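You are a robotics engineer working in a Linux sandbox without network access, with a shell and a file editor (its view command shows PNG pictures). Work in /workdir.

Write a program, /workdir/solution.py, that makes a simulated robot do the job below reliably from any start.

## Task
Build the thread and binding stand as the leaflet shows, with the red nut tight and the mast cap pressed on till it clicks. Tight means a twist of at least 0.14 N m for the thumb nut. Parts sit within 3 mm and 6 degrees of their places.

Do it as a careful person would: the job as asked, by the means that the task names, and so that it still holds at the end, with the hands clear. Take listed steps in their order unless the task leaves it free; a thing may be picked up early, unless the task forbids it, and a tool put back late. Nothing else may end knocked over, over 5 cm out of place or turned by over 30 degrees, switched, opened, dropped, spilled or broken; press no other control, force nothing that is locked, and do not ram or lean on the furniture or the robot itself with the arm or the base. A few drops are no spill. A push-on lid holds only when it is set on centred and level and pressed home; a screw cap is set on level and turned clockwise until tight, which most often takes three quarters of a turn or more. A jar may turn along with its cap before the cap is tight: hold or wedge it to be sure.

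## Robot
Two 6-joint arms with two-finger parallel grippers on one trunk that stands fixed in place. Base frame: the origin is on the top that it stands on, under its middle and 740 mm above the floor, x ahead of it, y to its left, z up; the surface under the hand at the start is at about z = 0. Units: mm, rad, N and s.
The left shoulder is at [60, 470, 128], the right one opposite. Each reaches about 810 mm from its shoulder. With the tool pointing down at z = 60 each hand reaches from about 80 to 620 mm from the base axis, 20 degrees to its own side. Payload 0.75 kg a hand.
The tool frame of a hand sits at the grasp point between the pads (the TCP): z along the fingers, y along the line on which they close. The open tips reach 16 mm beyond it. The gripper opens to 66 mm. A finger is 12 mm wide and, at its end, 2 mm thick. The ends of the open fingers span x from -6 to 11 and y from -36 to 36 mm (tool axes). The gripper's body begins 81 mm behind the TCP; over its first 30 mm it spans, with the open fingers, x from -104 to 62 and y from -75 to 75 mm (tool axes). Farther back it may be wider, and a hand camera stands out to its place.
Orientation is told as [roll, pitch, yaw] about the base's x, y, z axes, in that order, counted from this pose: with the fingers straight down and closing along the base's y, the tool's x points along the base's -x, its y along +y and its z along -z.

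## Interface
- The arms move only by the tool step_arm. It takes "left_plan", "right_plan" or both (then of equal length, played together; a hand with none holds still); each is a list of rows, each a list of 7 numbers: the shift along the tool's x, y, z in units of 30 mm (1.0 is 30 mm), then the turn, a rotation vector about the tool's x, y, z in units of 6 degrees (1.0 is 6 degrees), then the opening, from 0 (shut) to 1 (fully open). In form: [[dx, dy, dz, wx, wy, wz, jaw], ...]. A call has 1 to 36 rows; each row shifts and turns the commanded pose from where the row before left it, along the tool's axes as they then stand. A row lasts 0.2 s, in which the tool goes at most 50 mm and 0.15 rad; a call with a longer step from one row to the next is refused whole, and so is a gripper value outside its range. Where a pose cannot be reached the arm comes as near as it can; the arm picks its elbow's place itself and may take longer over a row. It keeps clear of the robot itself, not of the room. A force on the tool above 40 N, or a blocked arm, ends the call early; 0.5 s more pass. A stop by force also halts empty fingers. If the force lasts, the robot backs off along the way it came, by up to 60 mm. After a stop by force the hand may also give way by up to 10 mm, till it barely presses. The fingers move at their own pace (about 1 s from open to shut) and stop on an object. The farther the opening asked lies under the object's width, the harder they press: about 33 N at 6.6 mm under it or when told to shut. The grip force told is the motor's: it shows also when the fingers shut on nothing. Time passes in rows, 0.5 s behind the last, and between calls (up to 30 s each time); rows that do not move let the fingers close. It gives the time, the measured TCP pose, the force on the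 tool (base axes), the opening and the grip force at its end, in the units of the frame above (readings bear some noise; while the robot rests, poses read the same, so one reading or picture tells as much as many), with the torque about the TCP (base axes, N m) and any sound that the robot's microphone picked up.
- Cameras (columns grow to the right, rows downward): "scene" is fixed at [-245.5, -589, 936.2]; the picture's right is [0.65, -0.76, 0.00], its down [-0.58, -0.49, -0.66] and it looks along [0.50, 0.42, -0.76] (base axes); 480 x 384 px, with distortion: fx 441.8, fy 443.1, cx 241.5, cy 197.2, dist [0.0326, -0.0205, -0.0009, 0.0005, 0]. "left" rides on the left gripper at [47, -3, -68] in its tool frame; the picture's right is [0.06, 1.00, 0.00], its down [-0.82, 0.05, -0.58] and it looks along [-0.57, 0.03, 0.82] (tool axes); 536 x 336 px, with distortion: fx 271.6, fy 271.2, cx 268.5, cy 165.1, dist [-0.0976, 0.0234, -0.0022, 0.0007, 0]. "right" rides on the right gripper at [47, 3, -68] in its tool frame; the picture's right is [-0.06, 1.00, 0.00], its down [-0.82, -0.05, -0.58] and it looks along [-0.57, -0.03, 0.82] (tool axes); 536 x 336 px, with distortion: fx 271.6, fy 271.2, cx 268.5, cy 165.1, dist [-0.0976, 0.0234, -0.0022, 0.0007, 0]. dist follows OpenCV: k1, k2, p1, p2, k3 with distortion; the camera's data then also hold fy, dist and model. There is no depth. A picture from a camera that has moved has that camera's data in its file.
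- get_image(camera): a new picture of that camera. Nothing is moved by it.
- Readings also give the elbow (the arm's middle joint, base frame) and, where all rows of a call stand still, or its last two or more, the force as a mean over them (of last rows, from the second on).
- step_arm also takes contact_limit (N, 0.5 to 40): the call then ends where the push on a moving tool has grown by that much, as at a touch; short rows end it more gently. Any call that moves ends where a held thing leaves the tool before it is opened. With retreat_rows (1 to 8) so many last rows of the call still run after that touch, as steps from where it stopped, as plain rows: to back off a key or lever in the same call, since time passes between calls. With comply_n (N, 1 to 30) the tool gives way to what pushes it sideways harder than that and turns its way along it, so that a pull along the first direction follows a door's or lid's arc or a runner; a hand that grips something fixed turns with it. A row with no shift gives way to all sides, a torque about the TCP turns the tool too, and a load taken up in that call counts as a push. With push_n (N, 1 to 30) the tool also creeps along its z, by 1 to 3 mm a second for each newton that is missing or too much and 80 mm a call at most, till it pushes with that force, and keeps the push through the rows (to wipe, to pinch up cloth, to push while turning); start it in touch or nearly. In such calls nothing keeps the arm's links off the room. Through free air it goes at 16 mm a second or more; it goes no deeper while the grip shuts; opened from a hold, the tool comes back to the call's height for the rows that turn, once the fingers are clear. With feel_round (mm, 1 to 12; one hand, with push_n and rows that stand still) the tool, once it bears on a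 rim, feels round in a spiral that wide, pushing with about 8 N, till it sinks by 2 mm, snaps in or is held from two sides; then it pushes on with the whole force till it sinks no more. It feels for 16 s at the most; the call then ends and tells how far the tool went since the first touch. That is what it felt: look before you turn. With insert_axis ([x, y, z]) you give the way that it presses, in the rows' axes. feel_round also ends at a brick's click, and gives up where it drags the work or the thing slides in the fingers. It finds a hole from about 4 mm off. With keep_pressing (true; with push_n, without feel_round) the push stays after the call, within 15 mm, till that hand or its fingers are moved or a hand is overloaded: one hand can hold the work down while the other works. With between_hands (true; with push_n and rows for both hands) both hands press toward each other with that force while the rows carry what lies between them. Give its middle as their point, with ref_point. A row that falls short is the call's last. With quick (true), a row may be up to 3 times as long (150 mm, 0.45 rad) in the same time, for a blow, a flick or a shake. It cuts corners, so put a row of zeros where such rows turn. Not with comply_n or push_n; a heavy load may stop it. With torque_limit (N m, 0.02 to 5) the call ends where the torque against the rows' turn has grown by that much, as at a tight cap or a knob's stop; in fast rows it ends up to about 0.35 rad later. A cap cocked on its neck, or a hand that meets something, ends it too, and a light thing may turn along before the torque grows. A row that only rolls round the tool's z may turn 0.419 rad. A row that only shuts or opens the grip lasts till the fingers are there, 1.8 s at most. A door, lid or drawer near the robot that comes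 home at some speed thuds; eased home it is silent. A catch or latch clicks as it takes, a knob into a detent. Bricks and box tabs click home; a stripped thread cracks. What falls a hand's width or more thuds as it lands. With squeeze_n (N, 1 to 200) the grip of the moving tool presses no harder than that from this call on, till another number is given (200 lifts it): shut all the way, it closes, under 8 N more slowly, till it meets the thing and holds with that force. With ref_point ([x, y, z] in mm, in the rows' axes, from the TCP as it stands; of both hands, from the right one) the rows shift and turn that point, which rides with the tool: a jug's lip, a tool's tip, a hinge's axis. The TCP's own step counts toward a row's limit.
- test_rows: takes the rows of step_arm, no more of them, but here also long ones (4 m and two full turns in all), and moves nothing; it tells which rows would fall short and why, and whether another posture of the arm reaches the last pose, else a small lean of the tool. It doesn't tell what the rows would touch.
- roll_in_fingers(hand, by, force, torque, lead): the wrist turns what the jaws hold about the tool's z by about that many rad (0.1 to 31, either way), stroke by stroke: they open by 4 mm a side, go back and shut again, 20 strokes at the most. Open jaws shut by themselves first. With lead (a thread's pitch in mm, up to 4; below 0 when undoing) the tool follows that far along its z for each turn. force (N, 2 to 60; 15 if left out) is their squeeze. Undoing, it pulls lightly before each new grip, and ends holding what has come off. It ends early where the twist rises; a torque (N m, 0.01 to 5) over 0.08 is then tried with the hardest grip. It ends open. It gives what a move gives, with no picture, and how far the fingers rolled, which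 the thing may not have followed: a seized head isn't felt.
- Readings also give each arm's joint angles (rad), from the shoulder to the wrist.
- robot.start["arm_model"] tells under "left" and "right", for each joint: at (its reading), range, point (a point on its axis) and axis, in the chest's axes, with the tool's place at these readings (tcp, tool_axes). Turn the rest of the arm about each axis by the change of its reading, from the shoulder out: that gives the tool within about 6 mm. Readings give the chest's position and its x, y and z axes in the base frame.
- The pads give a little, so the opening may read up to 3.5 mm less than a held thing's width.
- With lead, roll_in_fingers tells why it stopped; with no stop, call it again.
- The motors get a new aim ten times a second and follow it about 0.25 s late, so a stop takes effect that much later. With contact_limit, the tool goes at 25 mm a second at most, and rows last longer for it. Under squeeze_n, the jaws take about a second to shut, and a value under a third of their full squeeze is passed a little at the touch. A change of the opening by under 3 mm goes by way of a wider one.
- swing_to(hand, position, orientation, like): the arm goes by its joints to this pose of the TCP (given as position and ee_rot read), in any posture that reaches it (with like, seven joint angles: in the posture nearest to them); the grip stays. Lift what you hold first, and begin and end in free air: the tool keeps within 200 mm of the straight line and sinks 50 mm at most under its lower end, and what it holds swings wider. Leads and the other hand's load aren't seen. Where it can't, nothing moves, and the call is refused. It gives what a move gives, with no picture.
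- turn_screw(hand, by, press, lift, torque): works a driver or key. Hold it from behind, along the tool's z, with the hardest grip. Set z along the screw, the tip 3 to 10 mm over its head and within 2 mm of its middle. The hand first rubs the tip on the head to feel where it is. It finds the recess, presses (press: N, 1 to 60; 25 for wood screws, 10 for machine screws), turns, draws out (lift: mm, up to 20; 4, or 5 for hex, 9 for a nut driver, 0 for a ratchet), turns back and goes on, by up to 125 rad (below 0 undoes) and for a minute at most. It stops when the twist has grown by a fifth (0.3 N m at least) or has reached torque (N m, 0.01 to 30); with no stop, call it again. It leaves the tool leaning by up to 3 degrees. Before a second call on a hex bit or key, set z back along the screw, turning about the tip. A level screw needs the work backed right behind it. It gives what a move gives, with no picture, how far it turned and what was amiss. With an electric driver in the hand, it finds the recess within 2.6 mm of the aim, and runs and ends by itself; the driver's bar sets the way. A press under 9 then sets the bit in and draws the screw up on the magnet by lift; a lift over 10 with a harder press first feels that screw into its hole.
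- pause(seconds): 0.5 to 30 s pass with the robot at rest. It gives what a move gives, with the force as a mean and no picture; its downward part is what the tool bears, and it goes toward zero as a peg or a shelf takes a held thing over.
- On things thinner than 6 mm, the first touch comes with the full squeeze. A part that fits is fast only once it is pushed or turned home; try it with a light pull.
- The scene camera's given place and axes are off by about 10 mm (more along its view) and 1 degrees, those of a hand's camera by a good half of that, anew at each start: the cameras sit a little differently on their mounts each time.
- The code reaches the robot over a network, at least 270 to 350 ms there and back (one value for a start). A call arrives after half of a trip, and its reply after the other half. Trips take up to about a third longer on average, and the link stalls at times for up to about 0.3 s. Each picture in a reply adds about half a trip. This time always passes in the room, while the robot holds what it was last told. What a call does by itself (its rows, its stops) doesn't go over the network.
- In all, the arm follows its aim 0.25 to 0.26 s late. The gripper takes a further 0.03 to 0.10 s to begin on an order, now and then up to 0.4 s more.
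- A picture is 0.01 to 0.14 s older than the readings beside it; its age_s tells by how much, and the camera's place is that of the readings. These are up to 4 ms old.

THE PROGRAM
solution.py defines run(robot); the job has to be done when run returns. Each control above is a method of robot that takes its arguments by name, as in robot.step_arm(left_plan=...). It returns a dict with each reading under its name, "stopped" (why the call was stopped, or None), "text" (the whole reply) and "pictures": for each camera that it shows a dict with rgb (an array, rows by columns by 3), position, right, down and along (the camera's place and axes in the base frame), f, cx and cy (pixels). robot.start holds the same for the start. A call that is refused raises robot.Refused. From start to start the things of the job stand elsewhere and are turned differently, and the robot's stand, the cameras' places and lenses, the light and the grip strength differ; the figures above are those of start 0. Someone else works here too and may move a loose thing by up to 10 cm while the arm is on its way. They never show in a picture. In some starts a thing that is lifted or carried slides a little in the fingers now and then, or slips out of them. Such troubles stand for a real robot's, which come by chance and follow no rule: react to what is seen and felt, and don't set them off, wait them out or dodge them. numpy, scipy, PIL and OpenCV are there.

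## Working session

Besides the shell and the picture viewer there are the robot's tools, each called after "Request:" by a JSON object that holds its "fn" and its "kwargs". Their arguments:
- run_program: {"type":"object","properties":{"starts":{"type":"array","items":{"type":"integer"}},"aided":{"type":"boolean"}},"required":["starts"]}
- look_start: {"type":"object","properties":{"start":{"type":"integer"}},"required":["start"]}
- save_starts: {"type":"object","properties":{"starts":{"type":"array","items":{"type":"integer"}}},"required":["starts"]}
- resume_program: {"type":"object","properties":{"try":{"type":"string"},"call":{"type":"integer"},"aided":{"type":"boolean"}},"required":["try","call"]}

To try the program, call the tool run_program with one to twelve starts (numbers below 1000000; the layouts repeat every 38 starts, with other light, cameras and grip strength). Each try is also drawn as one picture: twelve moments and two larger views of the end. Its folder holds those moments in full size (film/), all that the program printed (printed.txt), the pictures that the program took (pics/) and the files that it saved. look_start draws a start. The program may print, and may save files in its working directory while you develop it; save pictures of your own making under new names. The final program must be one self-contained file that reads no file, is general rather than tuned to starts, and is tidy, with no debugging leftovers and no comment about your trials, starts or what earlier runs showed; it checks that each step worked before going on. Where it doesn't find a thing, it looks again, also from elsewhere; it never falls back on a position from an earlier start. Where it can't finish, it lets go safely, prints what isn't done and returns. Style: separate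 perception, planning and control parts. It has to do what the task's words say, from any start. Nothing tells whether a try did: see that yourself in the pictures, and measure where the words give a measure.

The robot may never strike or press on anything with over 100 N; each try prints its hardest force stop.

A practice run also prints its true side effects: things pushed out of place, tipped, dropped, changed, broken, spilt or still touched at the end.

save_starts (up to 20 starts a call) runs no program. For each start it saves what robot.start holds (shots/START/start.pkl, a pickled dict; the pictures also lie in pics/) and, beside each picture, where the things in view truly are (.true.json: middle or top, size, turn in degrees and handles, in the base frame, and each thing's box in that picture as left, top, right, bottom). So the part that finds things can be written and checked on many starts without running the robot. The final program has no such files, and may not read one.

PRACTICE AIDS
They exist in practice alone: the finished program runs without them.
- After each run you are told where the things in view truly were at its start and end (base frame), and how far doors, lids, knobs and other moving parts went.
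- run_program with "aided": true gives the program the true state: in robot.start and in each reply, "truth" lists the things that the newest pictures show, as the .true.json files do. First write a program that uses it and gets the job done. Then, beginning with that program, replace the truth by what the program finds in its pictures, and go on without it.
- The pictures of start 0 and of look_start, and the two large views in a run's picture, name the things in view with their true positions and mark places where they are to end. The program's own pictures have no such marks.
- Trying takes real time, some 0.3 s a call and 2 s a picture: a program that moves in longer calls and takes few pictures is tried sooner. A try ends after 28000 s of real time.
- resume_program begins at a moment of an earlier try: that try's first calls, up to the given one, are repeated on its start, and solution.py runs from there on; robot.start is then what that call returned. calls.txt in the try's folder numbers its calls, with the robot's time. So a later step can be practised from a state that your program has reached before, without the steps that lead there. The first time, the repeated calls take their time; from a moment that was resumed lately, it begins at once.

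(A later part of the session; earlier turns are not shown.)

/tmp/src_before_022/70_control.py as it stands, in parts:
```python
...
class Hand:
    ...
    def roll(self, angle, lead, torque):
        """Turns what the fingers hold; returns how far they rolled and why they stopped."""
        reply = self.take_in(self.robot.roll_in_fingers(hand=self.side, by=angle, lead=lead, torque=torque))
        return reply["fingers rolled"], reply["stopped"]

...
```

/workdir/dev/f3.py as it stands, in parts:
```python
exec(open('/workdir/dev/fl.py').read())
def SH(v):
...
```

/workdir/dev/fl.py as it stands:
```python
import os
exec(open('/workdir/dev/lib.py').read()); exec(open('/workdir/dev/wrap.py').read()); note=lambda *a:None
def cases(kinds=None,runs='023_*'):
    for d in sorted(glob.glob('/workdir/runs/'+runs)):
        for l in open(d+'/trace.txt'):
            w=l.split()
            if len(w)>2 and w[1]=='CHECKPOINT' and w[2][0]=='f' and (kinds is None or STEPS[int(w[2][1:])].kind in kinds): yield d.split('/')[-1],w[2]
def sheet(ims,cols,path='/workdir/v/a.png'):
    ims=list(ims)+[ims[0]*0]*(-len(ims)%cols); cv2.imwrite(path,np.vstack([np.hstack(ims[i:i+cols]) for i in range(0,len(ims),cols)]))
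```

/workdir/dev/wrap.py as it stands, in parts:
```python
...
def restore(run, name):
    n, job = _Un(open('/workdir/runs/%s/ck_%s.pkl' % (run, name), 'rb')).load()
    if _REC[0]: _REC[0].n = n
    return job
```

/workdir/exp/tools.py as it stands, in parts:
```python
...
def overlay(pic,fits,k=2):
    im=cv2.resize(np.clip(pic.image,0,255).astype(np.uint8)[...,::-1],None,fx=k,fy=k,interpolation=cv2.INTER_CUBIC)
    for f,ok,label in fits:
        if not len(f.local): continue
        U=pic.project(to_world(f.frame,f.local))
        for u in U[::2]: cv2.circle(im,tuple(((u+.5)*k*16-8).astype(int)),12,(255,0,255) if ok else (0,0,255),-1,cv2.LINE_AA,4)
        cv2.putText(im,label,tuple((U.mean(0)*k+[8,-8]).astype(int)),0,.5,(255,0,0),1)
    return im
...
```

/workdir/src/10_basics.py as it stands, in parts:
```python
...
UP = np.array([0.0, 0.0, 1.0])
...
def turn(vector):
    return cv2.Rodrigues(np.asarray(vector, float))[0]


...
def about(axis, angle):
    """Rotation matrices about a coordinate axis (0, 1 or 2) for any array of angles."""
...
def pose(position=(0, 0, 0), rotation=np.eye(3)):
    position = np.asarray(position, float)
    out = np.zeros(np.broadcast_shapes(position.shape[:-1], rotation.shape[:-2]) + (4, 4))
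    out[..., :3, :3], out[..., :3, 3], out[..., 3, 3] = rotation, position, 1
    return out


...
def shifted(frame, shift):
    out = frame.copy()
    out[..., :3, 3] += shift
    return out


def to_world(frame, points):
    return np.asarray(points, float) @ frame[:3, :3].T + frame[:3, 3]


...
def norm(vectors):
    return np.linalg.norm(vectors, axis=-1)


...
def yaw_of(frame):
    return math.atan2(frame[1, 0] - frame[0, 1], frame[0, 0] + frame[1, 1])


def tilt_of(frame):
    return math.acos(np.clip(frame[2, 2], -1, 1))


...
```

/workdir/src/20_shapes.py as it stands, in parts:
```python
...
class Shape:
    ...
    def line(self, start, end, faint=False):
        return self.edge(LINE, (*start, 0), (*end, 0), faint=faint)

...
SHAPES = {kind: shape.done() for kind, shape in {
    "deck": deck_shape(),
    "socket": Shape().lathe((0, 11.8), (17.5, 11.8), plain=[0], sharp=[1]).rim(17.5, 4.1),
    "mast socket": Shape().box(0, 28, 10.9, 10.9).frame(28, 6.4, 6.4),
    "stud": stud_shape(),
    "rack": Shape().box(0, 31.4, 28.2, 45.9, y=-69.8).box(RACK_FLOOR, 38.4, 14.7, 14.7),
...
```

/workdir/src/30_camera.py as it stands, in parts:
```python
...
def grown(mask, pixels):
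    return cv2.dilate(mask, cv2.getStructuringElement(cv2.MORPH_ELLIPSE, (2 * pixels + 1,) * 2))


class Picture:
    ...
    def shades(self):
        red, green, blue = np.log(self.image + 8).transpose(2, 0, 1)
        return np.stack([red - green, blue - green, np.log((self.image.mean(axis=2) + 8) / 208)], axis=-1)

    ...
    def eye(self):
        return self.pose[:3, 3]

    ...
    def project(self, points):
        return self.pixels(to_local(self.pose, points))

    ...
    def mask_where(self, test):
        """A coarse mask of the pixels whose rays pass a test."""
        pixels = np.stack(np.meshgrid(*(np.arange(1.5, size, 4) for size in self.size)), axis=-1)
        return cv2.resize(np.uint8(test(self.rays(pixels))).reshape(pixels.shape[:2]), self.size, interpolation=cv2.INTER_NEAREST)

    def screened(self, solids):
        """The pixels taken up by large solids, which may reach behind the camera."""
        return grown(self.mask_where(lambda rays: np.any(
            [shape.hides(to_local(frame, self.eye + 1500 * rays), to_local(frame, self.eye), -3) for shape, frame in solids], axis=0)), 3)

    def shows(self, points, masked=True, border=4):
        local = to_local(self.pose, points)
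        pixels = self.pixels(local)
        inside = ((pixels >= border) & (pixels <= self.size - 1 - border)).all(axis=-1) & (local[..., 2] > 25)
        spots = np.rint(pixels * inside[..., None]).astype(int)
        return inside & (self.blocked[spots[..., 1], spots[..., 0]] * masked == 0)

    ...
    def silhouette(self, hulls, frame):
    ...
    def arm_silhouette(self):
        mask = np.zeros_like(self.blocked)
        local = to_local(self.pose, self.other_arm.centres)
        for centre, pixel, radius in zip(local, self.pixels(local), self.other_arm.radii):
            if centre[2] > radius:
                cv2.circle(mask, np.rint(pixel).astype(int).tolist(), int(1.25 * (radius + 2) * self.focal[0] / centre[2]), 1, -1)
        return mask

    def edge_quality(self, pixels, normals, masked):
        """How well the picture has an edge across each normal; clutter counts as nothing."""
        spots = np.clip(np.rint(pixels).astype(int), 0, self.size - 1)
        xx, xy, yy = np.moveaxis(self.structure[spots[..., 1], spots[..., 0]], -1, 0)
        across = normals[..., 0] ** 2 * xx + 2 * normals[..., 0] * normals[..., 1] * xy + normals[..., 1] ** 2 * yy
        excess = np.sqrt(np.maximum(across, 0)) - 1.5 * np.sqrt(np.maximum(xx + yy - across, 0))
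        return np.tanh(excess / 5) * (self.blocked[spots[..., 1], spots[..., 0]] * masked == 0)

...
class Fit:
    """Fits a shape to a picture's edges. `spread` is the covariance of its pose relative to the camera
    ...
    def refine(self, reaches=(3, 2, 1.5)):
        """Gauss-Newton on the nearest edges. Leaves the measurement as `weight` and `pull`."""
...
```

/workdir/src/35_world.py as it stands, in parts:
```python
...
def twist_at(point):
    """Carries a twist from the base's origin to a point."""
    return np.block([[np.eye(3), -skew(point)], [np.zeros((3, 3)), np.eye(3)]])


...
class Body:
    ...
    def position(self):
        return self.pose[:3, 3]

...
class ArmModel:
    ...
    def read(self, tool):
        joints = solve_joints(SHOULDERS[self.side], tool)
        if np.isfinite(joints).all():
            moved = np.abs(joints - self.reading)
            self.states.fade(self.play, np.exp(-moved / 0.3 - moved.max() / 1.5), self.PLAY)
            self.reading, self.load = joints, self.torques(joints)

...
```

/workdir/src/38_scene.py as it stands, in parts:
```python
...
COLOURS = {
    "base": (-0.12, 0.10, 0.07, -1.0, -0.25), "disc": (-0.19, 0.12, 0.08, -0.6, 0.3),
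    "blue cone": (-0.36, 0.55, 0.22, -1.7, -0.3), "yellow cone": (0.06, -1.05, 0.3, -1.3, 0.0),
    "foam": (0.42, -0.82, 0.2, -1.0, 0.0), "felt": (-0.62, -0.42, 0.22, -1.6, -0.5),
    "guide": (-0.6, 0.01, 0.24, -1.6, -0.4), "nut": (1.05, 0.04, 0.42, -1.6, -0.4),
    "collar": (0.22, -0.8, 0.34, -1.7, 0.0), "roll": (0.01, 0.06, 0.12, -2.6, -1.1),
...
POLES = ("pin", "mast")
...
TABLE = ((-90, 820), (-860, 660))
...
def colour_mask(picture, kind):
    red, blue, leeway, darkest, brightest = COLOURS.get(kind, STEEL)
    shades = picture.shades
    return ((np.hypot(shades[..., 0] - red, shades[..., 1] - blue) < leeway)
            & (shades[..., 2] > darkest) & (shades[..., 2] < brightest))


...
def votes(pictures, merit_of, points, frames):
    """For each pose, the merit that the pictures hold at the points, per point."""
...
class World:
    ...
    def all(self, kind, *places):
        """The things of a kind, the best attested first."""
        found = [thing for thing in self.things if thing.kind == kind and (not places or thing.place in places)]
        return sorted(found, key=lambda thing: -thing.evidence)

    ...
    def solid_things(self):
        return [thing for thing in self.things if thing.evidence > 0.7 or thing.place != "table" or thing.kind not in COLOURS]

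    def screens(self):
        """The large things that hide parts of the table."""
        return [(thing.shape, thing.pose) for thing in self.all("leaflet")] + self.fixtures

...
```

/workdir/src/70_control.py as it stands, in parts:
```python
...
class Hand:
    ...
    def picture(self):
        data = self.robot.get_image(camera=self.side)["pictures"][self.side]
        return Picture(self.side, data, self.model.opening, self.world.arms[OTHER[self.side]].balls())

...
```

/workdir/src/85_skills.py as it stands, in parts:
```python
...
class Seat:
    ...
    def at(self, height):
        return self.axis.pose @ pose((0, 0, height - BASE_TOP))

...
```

View /workdir/v/a.png

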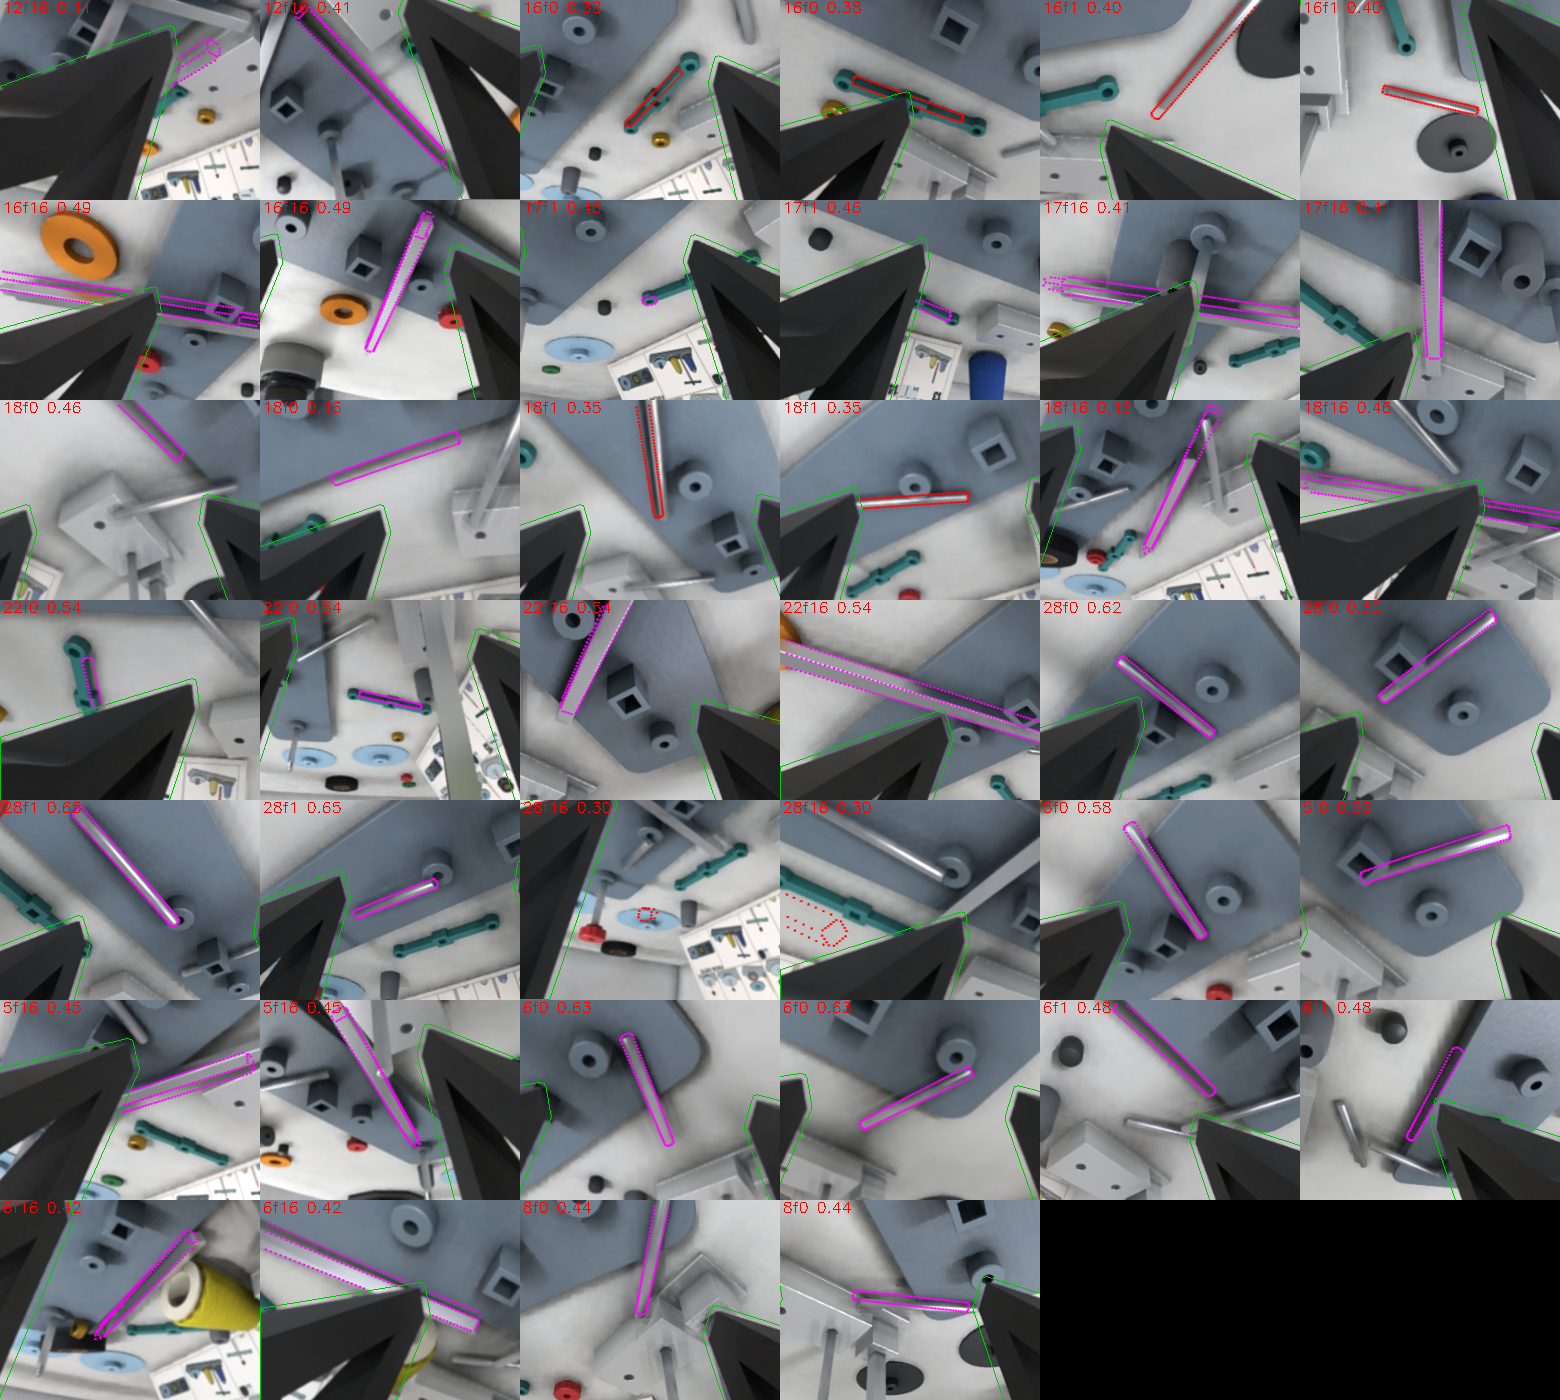

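View /workdir/v/b.png

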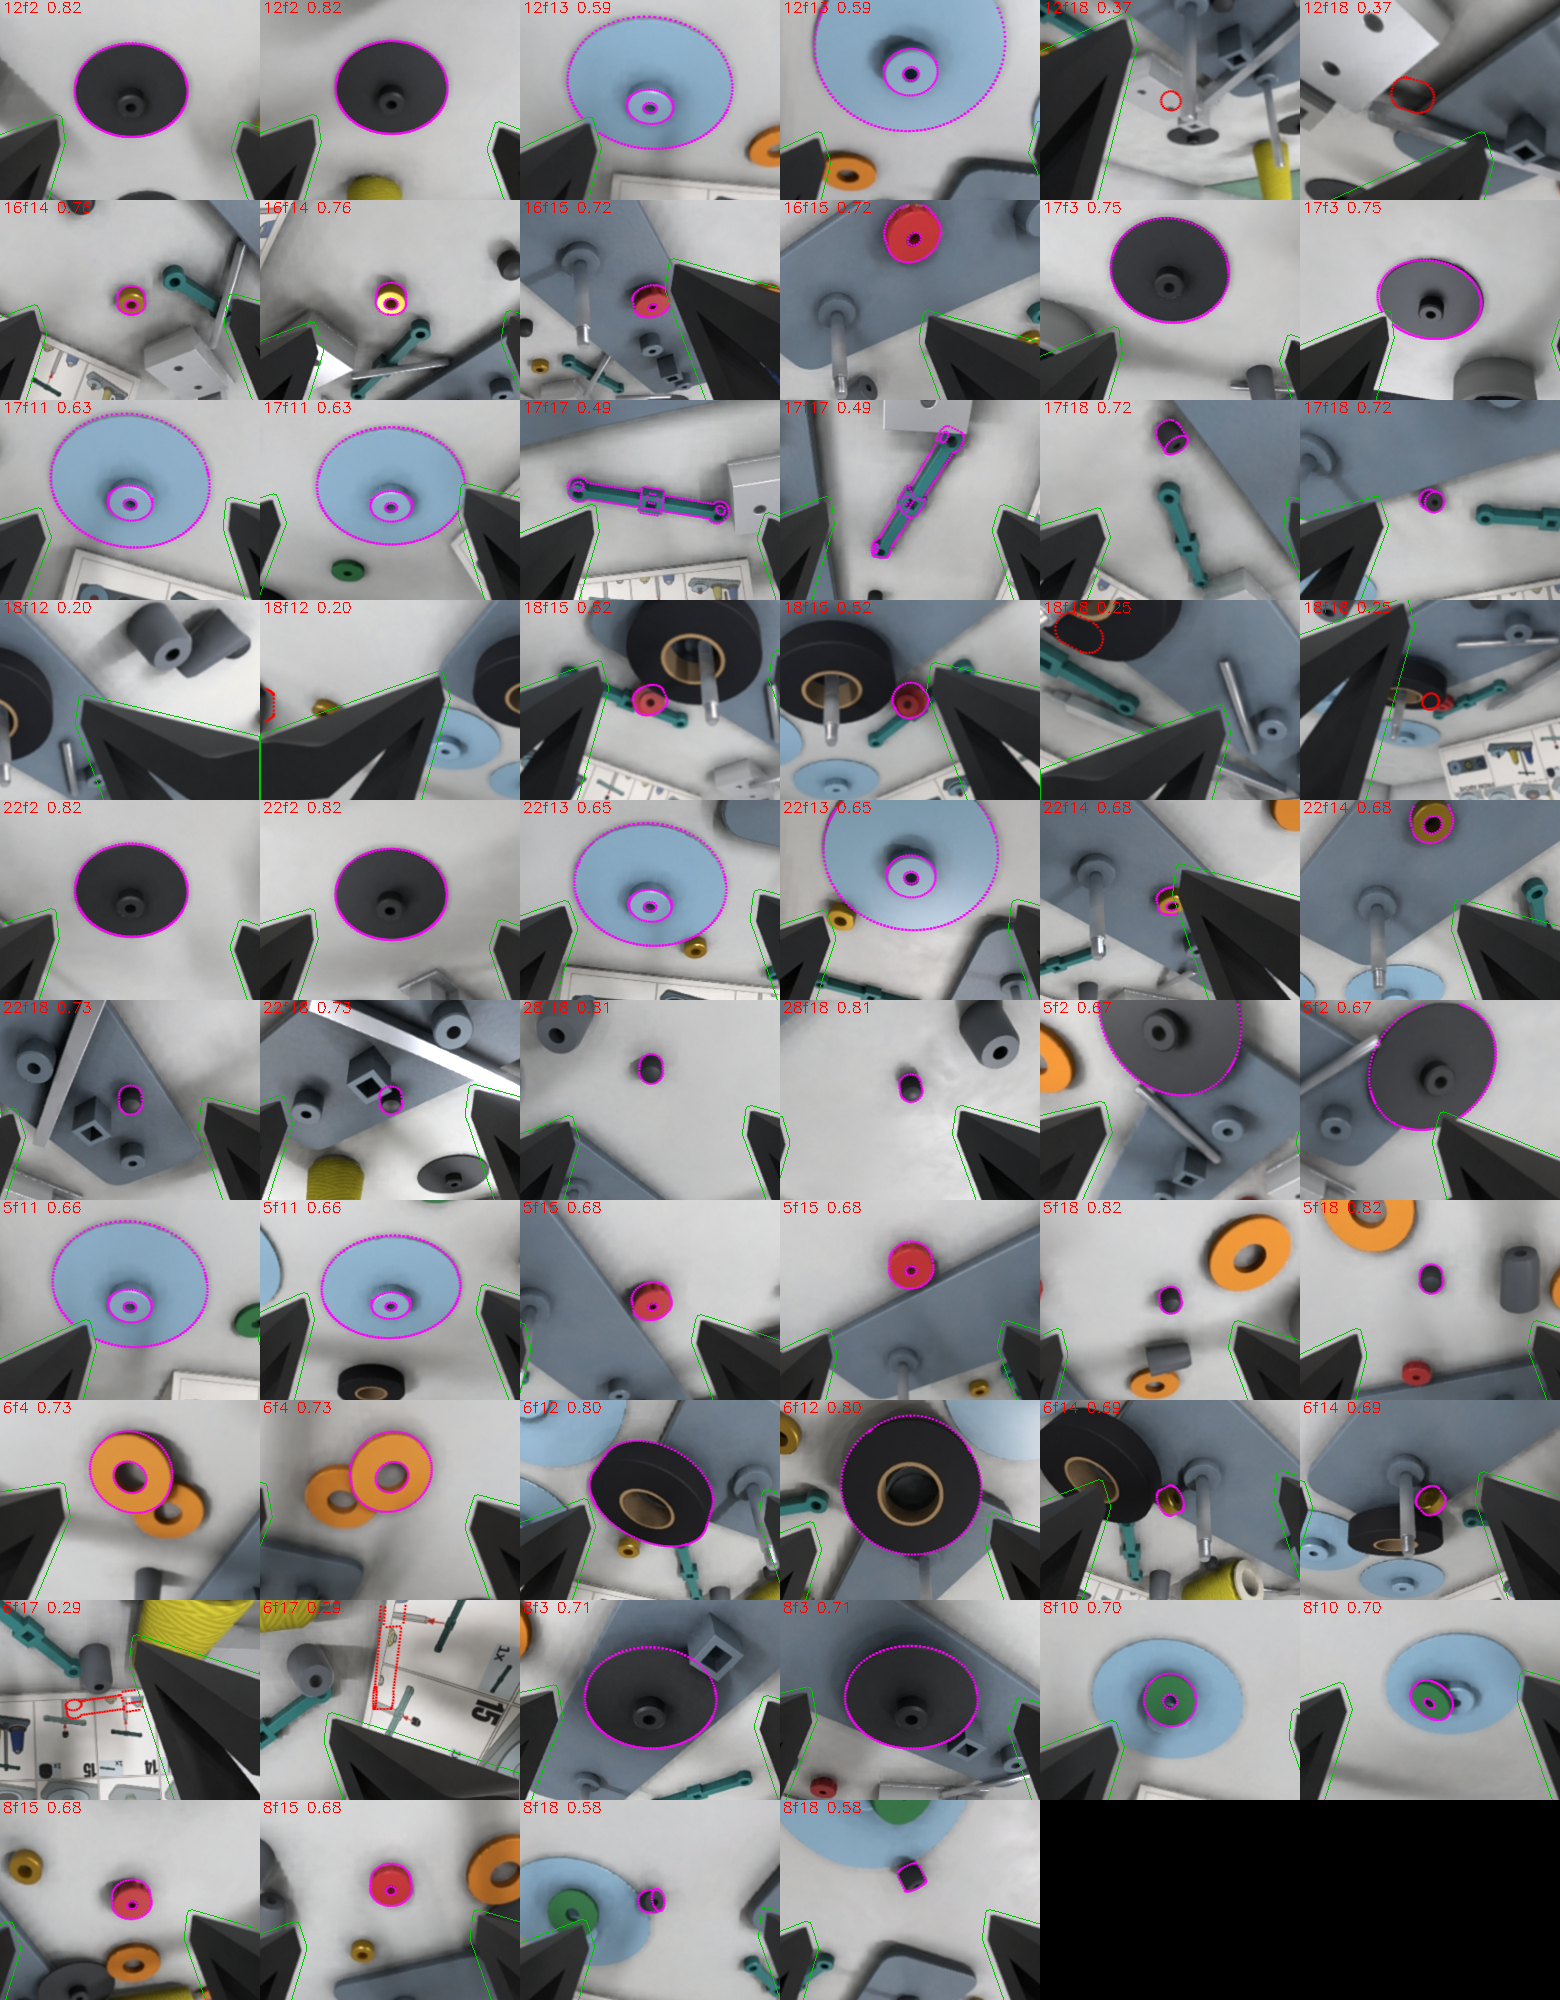

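```bash
cd /workdir && export OMP_NUM_THREADS=1 OPENBLAS_NUM_THREADS=1; cat > src/39_fallen.py <<'E'


# ======================================================================================
# Perception 4: a part that has fallen, and may lie in any pose and on top of other things
# ======================================================================================

def turned_over(kind):
    """Turns a part end for end about its middle."""
    return pose(2 * SHAPES[kind].centre, about(0, np.pi))


def spot_values(image, pixels):
    spots = np.clip(np.rint(pixels).astype(int), 0, np.array(image.shape[1::-1]) - 1)
    return image[spots[..., 1], spots[..., 0]]


class StraySearch:
    """Searches pictures from several sides for a part that no known thing accounts for.
    Its trial poses are those of the part's middle."""

    REACH, HIGHEST = 260.0, 45.0        # how far from the spot the part may lie, and how high up

    def __init__(self, world, pictures, kind, spot):
        self.pictures, self.kind, self.shape, self.spot = pictures, kind, SHAPES[kind], spot * (1, 1, 0)
        self.solids = [(thing.shape, thing.pose) for thing in world.solid_things() if thing.kind != "leaflet"]
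        self.screens, self.random = world.screens(), np.random.default_rng(0)
        self.corners = np.array([(TABLE[0][0], world.walls[1] + 12), (world.walls[0] - 12, TABLE[1][1])])
        self.hull = np.unique(np.vstack([hull[::1 + len(hull) // 48] for hull in self.shape.hulls]), axis=0) - self.shape.centre
        self.marks = {picture: self.mark(picture) for picture in pictures}

    def on_table(self, points):
        return ((points[..., :2] > self.corners[0]) & (points[..., :2] < self.corners[1])).all(axis=-1)

    def telling(self, picture):
        """The pixels that show the table or something that the part may lie on."""
        table = picture.mask_where(lambda rays: self.on_table(picture.eye - rays * picture.eye[2] / np.minimum(rays[:, 2:], -1e-3)))
        return table > picture.blocked | picture.arm_silhouette() | picture.screened(self.screens)

    def grounded(self, frames):
        """The poses at heights that can be, and how unlikely each of them is."""
        lowest = (frames[:, 2, :3] @ self.hull.T).min(axis=1) + frames[:, 2, 3]
        allowed = np.clip(lowest, 0, self.HIGHEST)
        return shifted(frames, np.outer(allowed - lowest, UP)), 0.002 * allowed

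    def narrow(self, frames, step, swing):
        """A random search that narrows in on a few distinct poses; returns them with their merits, best first."""
        for scale, count in zip(np.geomspace(1, 0.12, 12), np.geomspace(24, 5, 12)):
            frames, doubt = self.grounded(frames)
            merit = sum(self.merit(picture, frames) for picture in self.pictures) - doubt
            marks = np.hstack([frames[:, :3, 3], 0.8 * self.shape.radius * frames[:, :3, 2]])
            groups, pool = [], np.argsort(-merit)
            while len(pool) and len(groups) < count:
                alike = norm(marks[pool] - marks[pool[0]]) < 6 + 0.5 * self.shape.radius
                groups.append(pool[alike][:4])
                pool = pool[~alike]
            best = [(merit[group[0]], frames[group[0]]) for group in groups]
            parents = frames[np.concatenate(groups)]
            jumps = self.random.normal(0, scale, (2, 40 * len(parents), 3)) * self.random.uniform(0.3, 1, (40 * len(parents), 1))
            jumps = pose(jumps[0] * step, Rotation.from_rotvec(jumps[1] * swing).as_matrix())
            frames = np.vstack([parents, np.repeat(parents, 40, axis=0) @ jumps])
        return best

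    def polish(self, middle, loose):
        """Fits a pose to the edges in all pictures; returns how well they bear it out, and the part's pose.
        `loose` tells how far it may be off along and about the base axes."""
        frame, blur = middle @ pose(-self.shape.centre), np.diag(np.square([0.5] * 3 + [0.005] * 3))
        for share, reaches in ((1, (6, 4)), (0.7, (4, 3)), (0.4, (3, 2)), (0.2, (2, 1.5))):
            carry = twist_at(-frame[:3, :3] @ self.shape.centre)
            spread = carry @ np.diag(np.square(share * np.array(loose))) @ carry.T
            fits = [Fit(picture, self.shape, frame, spread + blur, self.solids + self.screens) for picture in self.pictures]
            fits = [fit for fit in fits if fit.refine(reaches)]
            terms = sum((np.linalg.solve(np.eye(6) + fit.weight @ blur, np.c_[fit.weight, fit.pull]) for fit in fits), np.zeros((6, 7)))
            change = spread @ np.linalg.solve(np.eye(6) + terms[:, :6] @ spread, terms[:, 6])
            frame = pose(frame[:3, 3] + change[:3], turn(change[3:]) @ frame[:3, :3])
        return sum(fit.match * fit.share for fit in fits) / (0.4 + sum(fit.share for fit in fits)), frame

    def likeliest(self, options):
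        """Of (match, pose) options; a part that falls mostly stays right way up, with its foot near the spot."""
        self.options = options
        return max(options, key=lambda option: option[0] + 0.3 * min(option[1][2, 2] + 0.35, 0) + 0.02 * option[1][2, 2]
                   - 3e-4 * norm(option[1][:3, 3] - self.spot))


class ColourSearch(StraySearch):
    """Looks for the pose whose silhouettes cover the most of the part's colour and run along edges."""

    SURE = 0.48

    def mark(self, picture):
        """Per pixel: 1 where it may show the part, below 0 where it does not, 0 where it cannot tell."""
        colour = colour_mask(picture, self.kind)
        marks = np.where(colour, 1.0, -0.7)
        for solid, frame in self.solids:
            area = grown(picture.silhouette(solid.hulls, frame), 2) > 0
            if area.any():
                tints = picture.shades[area][:, :2]
                unlike = norm(tints - COLOURS[self.kind][:2]) < norm(tints - np.median(tints, axis=0)) - 0.02
                marks[area] = np.where(colour[area] & unlike, 1, -0.7 if solid is SHAPES["deck"] else -0.2)
        return np.float32(marks * self.telling(picture))

    def covered(self, picture, outline, sides):
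        """The sum of the marks inside each outline, taken row by row between its sides."""
        pitch = np.ptp(outline[..., 1], axis=1) / 16
        rows = outline[..., 1].min(axis=1)[:, None] + pitch[:, None] * np.arange(0.5, 16)
        shares = (rows[..., None] - outline[:, None, :, 1]) / (sides[:, None, :, 1] + 1e-9)
        columns = (outline[:, None, :, 0] + shares * sides[:, None, :, 0]) * ((shares >= 0) & (shares < 1))
        sums = np.pad(self.marks[picture], 1).cumsum(axis=1)
        left, right = (spot_values(sums, np.stack([(columns * (sign * sides[:, None, :, 1] > 0)).sum(axis=2) + 0.5, rows + 1], axis=-1))
                       for sign in (-1, 1))
        return (right - left).sum(axis=1) * pitch

    def merit(self, picture, frames):
        angles = np.linspace(0, 2 * np.pi, 20, endpoint=False)
        corners = picture.project(self.hull @ np.swapaxes(frames[:, :3, :3], 1, 2) + frames[:, None, :3, 3])
        outermost = (np.c_[np.cos(angles), np.sin(angles)] @ np.swapaxes(corners, 1, 2)).argmax(axis=2)
        outline = np.take_along_axis(corners, outermost[..., None], axis=1)
        sides = np.roll(outline, -1, axis=1) - outline
        pixels = outline + np.reshape([0.15, 0.5, 0.85], (3, 1, 1, 1)) * sides
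        edges = np.maximum(picture.edge_quality(pixels, sides[..., ::-1] * (-1, 1) / (norm(sides)[..., None] + 1e-9), True), 0)
        edges *= spot_values(grown(np.uint8(self.marks[picture] > 0), 3), pixels)
        size = np.sort(self.shape.high - self.shape.low)[1:] * picture.focal[0] / norm(picture.eye - self.spot)
        return self.covered(picture, outline, sides) / size.prod() + 0.35 * (edges.mean(axis=0) * norm(sides)).sum(axis=1) / size.sum()

    def best(self):
        """(match, pose) of the likeliest way that the part lies; a mere hint has a match of zero."""
        span = np.arange(-self.REACH, self.REACH, 5.0)
        grid = self.spot + np.stack(np.meshgrid(span, span, np.arange(5, self.HIGHEST + self.shape.centre[2], 6.0)), axis=-1).reshape(-1, 3)
        grid = grid[self.on_table(grid)]
        star = 0.6 * self.hull[::len(self.hull) // 9]
        seeds = grid[np.argsort(0.003 * grid[:, 2] - votes(self.pictures, self.marks, star, pose(grid)))[:600]]
        tilts = self.random.integers(0, 2, 6000) * np.pi / 2 + self.random.normal(0, 0.12, 6000)
        turns = about(2, self.random.uniform(0, 2 * np.pi, 6000)) @ about(1, tilts)
        size = min(self.shape.radius, 45)
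        guesses = self.narrow(pose(np.repeat(seeds, 10, axis=0), turns), 12, 12 / size)
        self.guesses = guesses
        if guesses[0][0] < 0.25:
            return 0.0, None
        trials = [trial for merit, middle in guesses if merit > 0.6 * guesses[0][0]
                  for trial in (middle, middle @ pose(rotation=about(0, np.pi)), pose(middle[:3, 3], about(2, yaw_of(middle))))]
        match, frame = self.likeliest([self.polish(trial, [4] * 3 + [4 / size] * 3) for trial in trials])
        return (match, frame) if match > self.SURE else (0.0, guesses[0][1])


class PoleSearch(StraySearch):
    """Bare steel has no colour of its own: looks for a grey strip between two straight edges of nothing else."""

    SURE = 0.5

    def __init__(self, *arguments):
        super().__init__(*arguments)
        self.stations = np.linspace(-1, 1, 32) * self.shape.centre[2]
        self.ground = np.zeros((1600, 1000), np.float32)
        hulls = [to_world(frame, hull) for solid, frame in self.solids for hull in solid.hulls]
        for hull in sorted((hull for hull in hulls if hull[:, 2].max() < 60), key=lambda hull: hull[:, 2].max()):
            cv2.fillConvexPoly(self.ground, cv2.convexHull(np.int32(hull[:, :2] - self.corners[0])), hull[:, 2].max())

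    def mark(self, picture):
        """The pixels in which an edge would be news."""
        known = np.zeros_like(picture.blocked)
        for solid, frame in self.solids:
            points = to_world(frame, Fit(picture, solid, frame, np.eye(6), self.solids).local)
            known[tuple(np.rint(picture.project(points)).astype(int).T[::-1])] = 1
        return self.telling(picture) > grown(known, 3)

    def grounded(self, frames):
        """Lays each pole on the highest points under it to either side of its middle, if those are near."""
        heights = spot_values(self.ground, frames[:, None, :2, 3] + self.stations[:, None] * frames[:, None, :2, 2] - self.corners[0])
        slopes = (heights[:, None, 16:] - heights[:, :16, None]) / (self.stations[16:] - self.stations[:16, None])
        middles = (heights[:, :16, None] - slopes * self.stations[:16, None]).reshape(len(frames), -1) + self.shape.high[0]
        slope = np.clip(slopes.reshape(len(frames), -1)[np.arange(len(frames)), middles.argmax(axis=1)], -1, 1)
        laid = pose(np.c_[frames[:, :2, 3], middles.max(axis=1)],
                    about(2, np.arctan2(frames[:, 1, 2], frames[:, 0, 2])) @ about(1, np.arccos(slope)))
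        near = np.abs(laid[:, 2, 3] - frames[:, 2, 3]) + np.abs(slope - frames[:, 2, 2]) * self.stations[-1] < 14
        return np.where(near[:, None, None], laid, super().grounded(frames)[0]), 0.15 * len(self.pictures) * ~near

    def merit(self, picture, frames):
        axis = frames[:, None, :3, 3] + self.stations[:, None] * frames[:, None, :3, 2]
        across = np.cross(frames[:, :3, 2], frames[:, :3, 3] - picture.eye)
        across /= norm(across)[:, None]
        across *= 4 if self.kind == "pin" else 6 * np.abs(np.einsum("ki,kij->kj", across, frames[:, :3, :2])).sum(axis=1)[:, None]
        flanks = picture.project(np.stack([axis - across[:, None], axis + across[:, None]]))
        along = np.gradient(flanks[0], axis=1)
        news = spot_values(self.marks[picture], flanks)
        edges = np.maximum(picture.edge_quality(flanks, along[..., ::-1] * (-1, 1) / (norm(along)[..., None] + 1e-9), True), 0) * news
        tint = norm(spot_values(picture.shades, flanks.mean(axis=0))[..., :2])
        worth = edges.mean(axis=0) + np.sqrt(edges.prod(axis=0)) - 0.4 - np.clip(10 * (tint - 0.08), 0, 0.6)
        return (worth * picture.shows(axis) * news.any(axis=0) * np.minimum(norm(along), 2) / 2).mean(axis=1)

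    def lines(self, picture):
        """The rays through both ends of the longest straight edges that are news."""
        found = cv2.createLineSegmentDetector(quant=1.2).detect(np.uint8(np.clip(picture.image.mean(axis=2), 0, 255)))[0]
        ends = (np.zeros(4) if found is None else found).reshape(-1, 2, 2)
        length = norm(ends[:, 1] - ends[:, 0]) * spot_values(self.marks[picture], np.linspace(ends[:, 0], ends[:, 1], 9)).mean(axis=0)
        return picture.rays(ends[np.argsort(-length)[:40]]).reshape(-1, 2, 3)

    def best(self):
        """(merit, pose) of the likeliest way that the pole lies; a mere hint has a merit of zero."""
        rays, spans = {picture: self.lines(picture) for picture in self.pictures}, [np.zeros((0, 2, 3))]
        for first, second in permutations(self.pictures, 2):
            planes = np.cross(rays[second][:, 0], rays[second][:, 1])
            reach = (planes @ (second.eye - first.eye)) / (rays[first] @ planes.T + 1e-9)
            spans.append((first.eye + np.einsum("aeb,aei->abei", reach, rays[first])).reshape(-1, 2, 3))
        spans = np.vstack(spans)
        spans = spans[((np.abs(spans[..., 2] - 35) < 42) & (norm(spans - self.spot) < 1.5 * self.REACH)).all(axis=1)]
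        if not len(spans):
            return 0.0, None
        along = spans[:, 1] - spans[:, 0]
        turns = about(2, np.arctan2(along[:, 1], along[:, 0])) @ about(1, np.arctan2(norm(along[:, :2]), along[:, 2]))
        shifts = [(2, y * self.shape.high[1], z * self.stations[-1]) for y in (-1, 0, 1) for z in (-0.6, -0.3, 0, 0.3, 0.6)]
        frames = (pose(spans.mean(axis=1), turns)[:, None] @ pose(shifts)).reshape(-1, 4, 4)
        self.guesses = self.narrow(frames, (2.5, 2.5, 0.3 * self.stations[-1]), 2 / self.stations[-1])
        merit, middle = self.guesses[0]
        frame = self.likeliest([self.polish(middle @ pose(rotation=about(0, angle)), [3, 3, 0.1, 0.002, 0.002, 0.02]) for angle in (0, np.pi)])[1]
        return (merit, frame) if merit > self.SURE else (0.0, middle if merit > 0.25 else None)
E
cat > dev/f2.py <<'E'
exec(open('/workdir/dev/fl.py').read())
ims=[]; RUNS=os.environ.get('RUNS','023_*')
for run,ck in list(cases(sys.argv[1].split(','),RUNS))[int(sys.argv[2]):int(sys.argv[3])]:
    job=restore(run,ck); w=job.world; kind=job.kind; t0=time.time(); at=job.at[:3,3] if job.at.ndim>1 else job.at
    pics=[p for i,p in enumerate(job.pics) if all(norm(p.eye-q.eye)>20 for q in job.pics[:i])]
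    near=[t for t in w.all(kind,'table') if t.part.start>max([0]+[u.part.start for u in w.things if u.kind=='stud']) and norm(t.position[:2]-at[:2])<240]
    w.things=[t for t in w.things if t not in near]
    S=(PoleSearch if kind in POLES else ColourSearch)(w,pics,kind,at); S.options=[]; match,best=S.best()
    if best is not None and not match: best=best@pose(-S.shape.centre)
    print(run[4:],ck,kind,len(pics),len(near),'-> %.2f'%match,best is not None and (to_world(best,S.shape.centre).round(),round(tilt_of(best)*57)),np.array([g[0] for g in S.guesses])[:3],np.sort([o[0] for o in S.options])[::-1][:3],round(time.time()-t0,1),flush=True)
    for p in pics[:2]:
        fits=[(Fit(p,SHAPES[kind],best,np.eye(6)),match>0,'')] if best is not None else []
        im=overlay(p,fits,1); 
        c=np.clip(p.project(to_world(best,SHAPES[kind].centre) if best is not None else at*(1,1,0)),(130,100),(406,236)).astype(int)
        if len(sys.argv)>4:
            cv2.putText(im,run[4:]+ck,(2,12),0,.5,(0,0,255)); ims.append(im)
            if kind in POLES:
                m=im.copy(); m[~S.marks[p]]//=2
                for r in S.lines(p): a,b=p.project(100*r+p.eye); cv2.line(m,tuple(a.astype(int)),tuple(b.astype(int)),(0,0,255))
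                ims.append(m)
            else: ims.append(cv2.cvtColor(np.uint8(127+127*S.marks[p]),cv2.COLOR_GRAY2BGR))
        else:
            im=im[c[1]-100:c[1]+100,c[0]-130:c[0]+130].copy(); cv2.putText(im,'%s%s %.2f'%(run[9:],ck,match),(2,12),0,.5,(0,0,255)); ims.append(im)
sheet(ims,4 if len(sys.argv)>4 else 6,'/workdir/v/'+os.environ.get('OUT','a')+'.png')
E
(OUT=b python dev/f2.py "plate,holder,blue cone,yellow cone,cap,nut,collar,guide,roll,foam,felt" 0 50 > /tmp/b.txt 2>&1) & python dev/f2.py "pin,mast" 0 21 | cut -c1-170; wait; cat /tmp/b.txt | sed 's/array//; s/start//' | cut -c1-120
```

```text
start12 f16 mast 2 0 -> 2.14 (array([322.,  68.,  21.]), 90) [2.14 2.12 1.41] [0.63 0.58] 5.8
start16 f0 pin 2 0 -> 2.05 (array([371., 171.,   4.]), 90) [2.05 2.04 1.47] [0.4 0.4] 4.4
start16 f1 pin 2 0 -> 2.54 (array([373., 172.,   4.]), 90) [2.54 2.12 2.01] [0.41 0.41] 4.7
start16 f16 mast 2 0 -> 1.37 (array([253., -19.,  21.]), 90) [1.37 1.34 1.02] [0.58 0.56] 5.7
start17 f1 pin 2 0 -> 1.49 (array([451., 155.,   4.]), 90) [1.49 1.3  1.3 ] [0.51 0.5 ] 4.5
start17 f16 mast 2 0 -> 1.31 (array([355.,  64.,  27.]), 95) [1.31 1.3  0.93] [0.48 0.41] 5.9
start18 f0 pin 3 0 -> 2.83 (array([400., -35.,   4.]), 90) [2.83 2.79 2.4 ] [0.35 0.34] 8.2
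start18 f1 pin 2 0 -> 2.19 (array([351., -99.,  19.]), 90) [2.19 2.18 1.59] [0.44 0.44] 3.9
start18 f16 mast 2 0 -> 0.96 (array([438., -69.,   6.]), 90) [0.96 0.92 0.79] [0.34 0.31] 4.4
start22 f0 pin 2 0 -> 1.82 (array([ 467., -133.,    4.]), 90) [1.82 1.81 1.76] [0.35 0.35] 4.2
start22 f16 mast 2 0 -> 1.53 (array([273., -89.,  21.]), 90) [1.53 1.52 1.21] [0.57 0.51] 5.7
start28 f0 pin 2 0 -> 2.15 (array([338.,  60.,  19.]), 90) [2.15 2.14 1.44] [0.61 0.6 ] 4.7
start28 f1 pin 2 0 -> 2.56 (array([349., -74.,  29.]), 101) [2.56 2.53 1.52] [0.63 0.63] 4.6
start28 f16 mast 2 0 -> 1.28 (array([424., -16.,   6.]), 90) [1.28 1.07 0.86] [0.24 0.19] 4.5
start5 f0 pin 2 0 -> 2.04 (array([310.,  66.,  19.]), 90) [2.04 2.   1.47] [0.56 0.56] 4.2
start5 f16 mast 2 0 -> 1.52 (array([388.,   7.,  21.]), 90) [1.52 1.52 1.03] [0.53 0.48] 6.1
start6 f0 pin 3 0 -> 3.18 (array([386.,  52.,  19.]), 90) [3.18 3.16 2.72] [0.62 0.62] 10.1
start6 f1 pin 3 0 -> 3.62 (array([399., -31.,   4.]), 90) [3.62 3.6  3.52] [0.44 0.44] 8.8
start6 f16 mast 2 0 -> 1.34 (array([ 398., -118.,   13.]), 93) [1.34 1.3  1.06] [0.45 0.43] 5.0
start8 f0 pin 2 0 -> 1.84 (array([393.,  97.,  16.]), 87) [1.84 1.76 1.72] [0.34 0.34] 5.2
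12 f2 plate 2 1 -> 0.72 (([364., 322.,   7.]), 0) [2.36 1.63 1.23] [0.82 0.82 0.72] 8.5
12 f7 holder 2 0 -> 0.00 (([ 304., -122.,   21.]), 70) [0.96 0.94 0.77] [0.18 0.18 0.15] 8.3
12 f8 blue cone 3 1 -> 0.65 (([274., 221.,  65.]), 0) [4.14 2.4  2.14] [0.65 0.65 0.19] 11.0
12 f9 yellow cone 3 1 -> 0.65 (([449., 377.,  65.]), 1) [4.28 2.89 2.82] [0.65 0.65 0.35] 12.6
12 f18 cap 2 0 -> 0.00 (([420.,  47.,  55.]), 74) [2.2  2.19 2.18] [0.38 0.37 0.37] 6.1
16 f6 holder 2 0 -> 0.74 (([ 417., -219.,   14.]), 92) [3.44 2.68 2.63] [0.74 0.72 0.39] 7.5
16 f7 holder 2 0 -> 0.00 (([371.,  -5.,  26.]), 38) [0.84 0.8  0.79] [0.45 0.42 0.39] 7.8
16 f8 blue cone 2 0 -> 0.00 False [0.24 0.22 0.18] [] 7.1
16 f14 collar 2 1 -> 0.77 (([448., -30.,   6.]), 1) [1.38 1.36 1.07] [0.77 0.77 0.77] 6.5
16 f15 nut 2 0 -> 0.73 (([264., -95.,  23.]), 1) [3.16 3.14 3.02] [0.73 0.72 0.72] 8.3
17 f3 plate 2 1 -> 0.66 (([106., 103.,   7.]), 1) [1.29 0.94 0.86] [0.75 0.66 0.66] 8.6
17 f6 holder 2 0 -> 0.00 (([342., 113.,  32.]), 154) [1.1  1.04 1.  ] [0.39 0.31 0.3 ] 8.3
17 f9 yellow cone 3 1 -> 0.65 (([354., 279.,  65.]), 0) [4.62 3.06 2.99] [0.65 0.64 0.43] 12.8
17 f17 guide 3 1 -> 0.77 (([483.,  31.,   6.]), 2) [2.75 2.74 2.53] [0.77 0.77 0.77] 11.5
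17 f18 cap 3 0 -> 0.70 (([422., -62.,  10.]), 46) [6.39 6.31 6.01] [0.72 0.72 0.7 ] 7.6
18 f7 holder 2 0 -> 0.00 (([ 189., -173.,   46.]), 54) [1.83 1.82 1.8 ] [0.25 0.24 0.24] 7.2
18 f8 blue cone 2 1 -> 0.59 (([179., 307.,  65.]), 0) [3.35 2.2  2.16] [0.59 0.59 0.37] 8.0
18 f12 roll 2 0 -> 0.00 False [0. 0. 0.] [] 4.3
18 f15 nut 2 0 -> 0.00 (([ 420., -211.,   15.]), 14) [1.46 1.44 1.41] [0.52 0.48 0.45] 6.5
18 f18 cap 2 0 -> 0.00 (([ 362., -208.,   48.]), 72) [3.73 3.71 3.65] [0.31 0.27 0.27] 5.8
22 f2 plate 2 1 -> 0.74 (([489., 221.,   7.]), 0) [2.27 1.57 1.18] [0.82 0.82 0.74] 5.9
22 f6 holder 3 1 -> 0.80 (([509., -75.,  21.]), 0) [4.71 3.26 3.11] [0.8 0.8 0.8] 10.0
22 f9 yellow cone 3 1 -> 0.63 (([221., 111.,  65.]), 0) [4.75 3.1  2.64] [0.63 0.63 0.29] 12.5
22 f14 collar 2 0 -> 0.68 (([ 305., -154.,   21.]), 1) [2.17 2.14 2.04] [0.68 0.68 0.68] 6.9
22 f18 cap 2 0 -> 0.73 (([293., -15.,  23.]), 1) [1.71 1.71 1.63] [0.73 0.73 0.73] 5.7
28 f18 cap 2 1 -> 0.82 (([ 189., -235.,    8.]), 1) [3.72 3.38 3.26] [0.82 0.82 0.81] 5.0
5 f2 plate 2 0 -> 0.59 (([264., 135.,  19.]), 15) [2.2  2.13 1.5 ] [0.65 0.59 0.59] 9.4
5 f6 holder 2 0 -> 0.71 (([162.,   1.,  14.]), 93) [3.79 3.26 2.93] [0.71 0.7  0.37] 7.4
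5 f8 blue cone 3 1 -> 0.66 (([515., 261.,  65.]), 1) [4.58 2.98 2.67] [0.66 0.66 0.29] 11.2
5 f15 nut 2 1 -> 0.68 (([ 255., -115.,    8.]), 1) [3.15 3.1  2.48] [0.69 0.68 0.68] 6.7
5 f18 cap 2 1 -> 0.82 (([147., -63.,   7.]), 0) [3.66 3.28 3.21] [0.82 0.82 0.82] 6.3
6 f4 foam 2 0 -> 0.74 (([168.,  85.,  10.]), 11) [2.02 2.01 1.08] [0.74 0.73 0.73] 5.7
6 f7 holder 2 0 -> 0.61 (([257., -46.,  22.]), 68) [1.91 1.73 1.64] [0.61 0.61 0.41] 7.4
6 f9 yellow cone 2 0 -> 0.00 False [0.23 0.22 0.2 ] [] 6.1
6 f12 roll 2 0 -> 0.76 (([ 379., -283.,   25.]), 18) [2.18 2.15 1.38] [0.8  0.8  0.76] 8.5
6 f14 collar 2 0 -> 0.68 (([ 367., -223.,   26.]), 90) [1.53 1.5  1.31] [0.68 0.68 0.66] 7.6
6 f17 guide 2 1 -> 0.00 False [0. 0. 0.] [] 4.8
8 f3 plate 2 0 -> 0.61 (([326.,  26.,  40.]), 0) [2.05 2.   1.16] [0.71 0.61 0.61] 7.0
8 f6 holder 2 0 -> 0.00 (([366.,   1.,  21.]), 73) [1.82 1.79 1.6 ] [0.19 0.18 0.18] 7.8
8 f8 blue cone 2 0 -> 0.00 (([452., 349.,  33.]), 102) [0.9  0.76 0.75] [0.43 0.34 0.32] 10.9
8 f9 yellow cone 2 0 -> 0.00 (([180.,  81.,  36.]), 87) [2.05 1.75 1.72] [0.36 0.36 0.32] 10.8
8 f10 felt 2 0 -> 0.71 (([ 440., -330.,   17.]), 28) [2.29 2.28 1.75] [0.71 0.7  0.7 ] 6.3
8 f15 nut 2 1 -> 0.68 (([172., -80.,   8.]), 1) [2.91 2.9  2.26] [0.7  0.69 0.68] 7.2
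8 f18 cap 2 0 -> 0.67 (([ 406., -275.,    9.]), 46) [3.44 3.4  3.26] [0.71 0.71 0.67] 5.9
```

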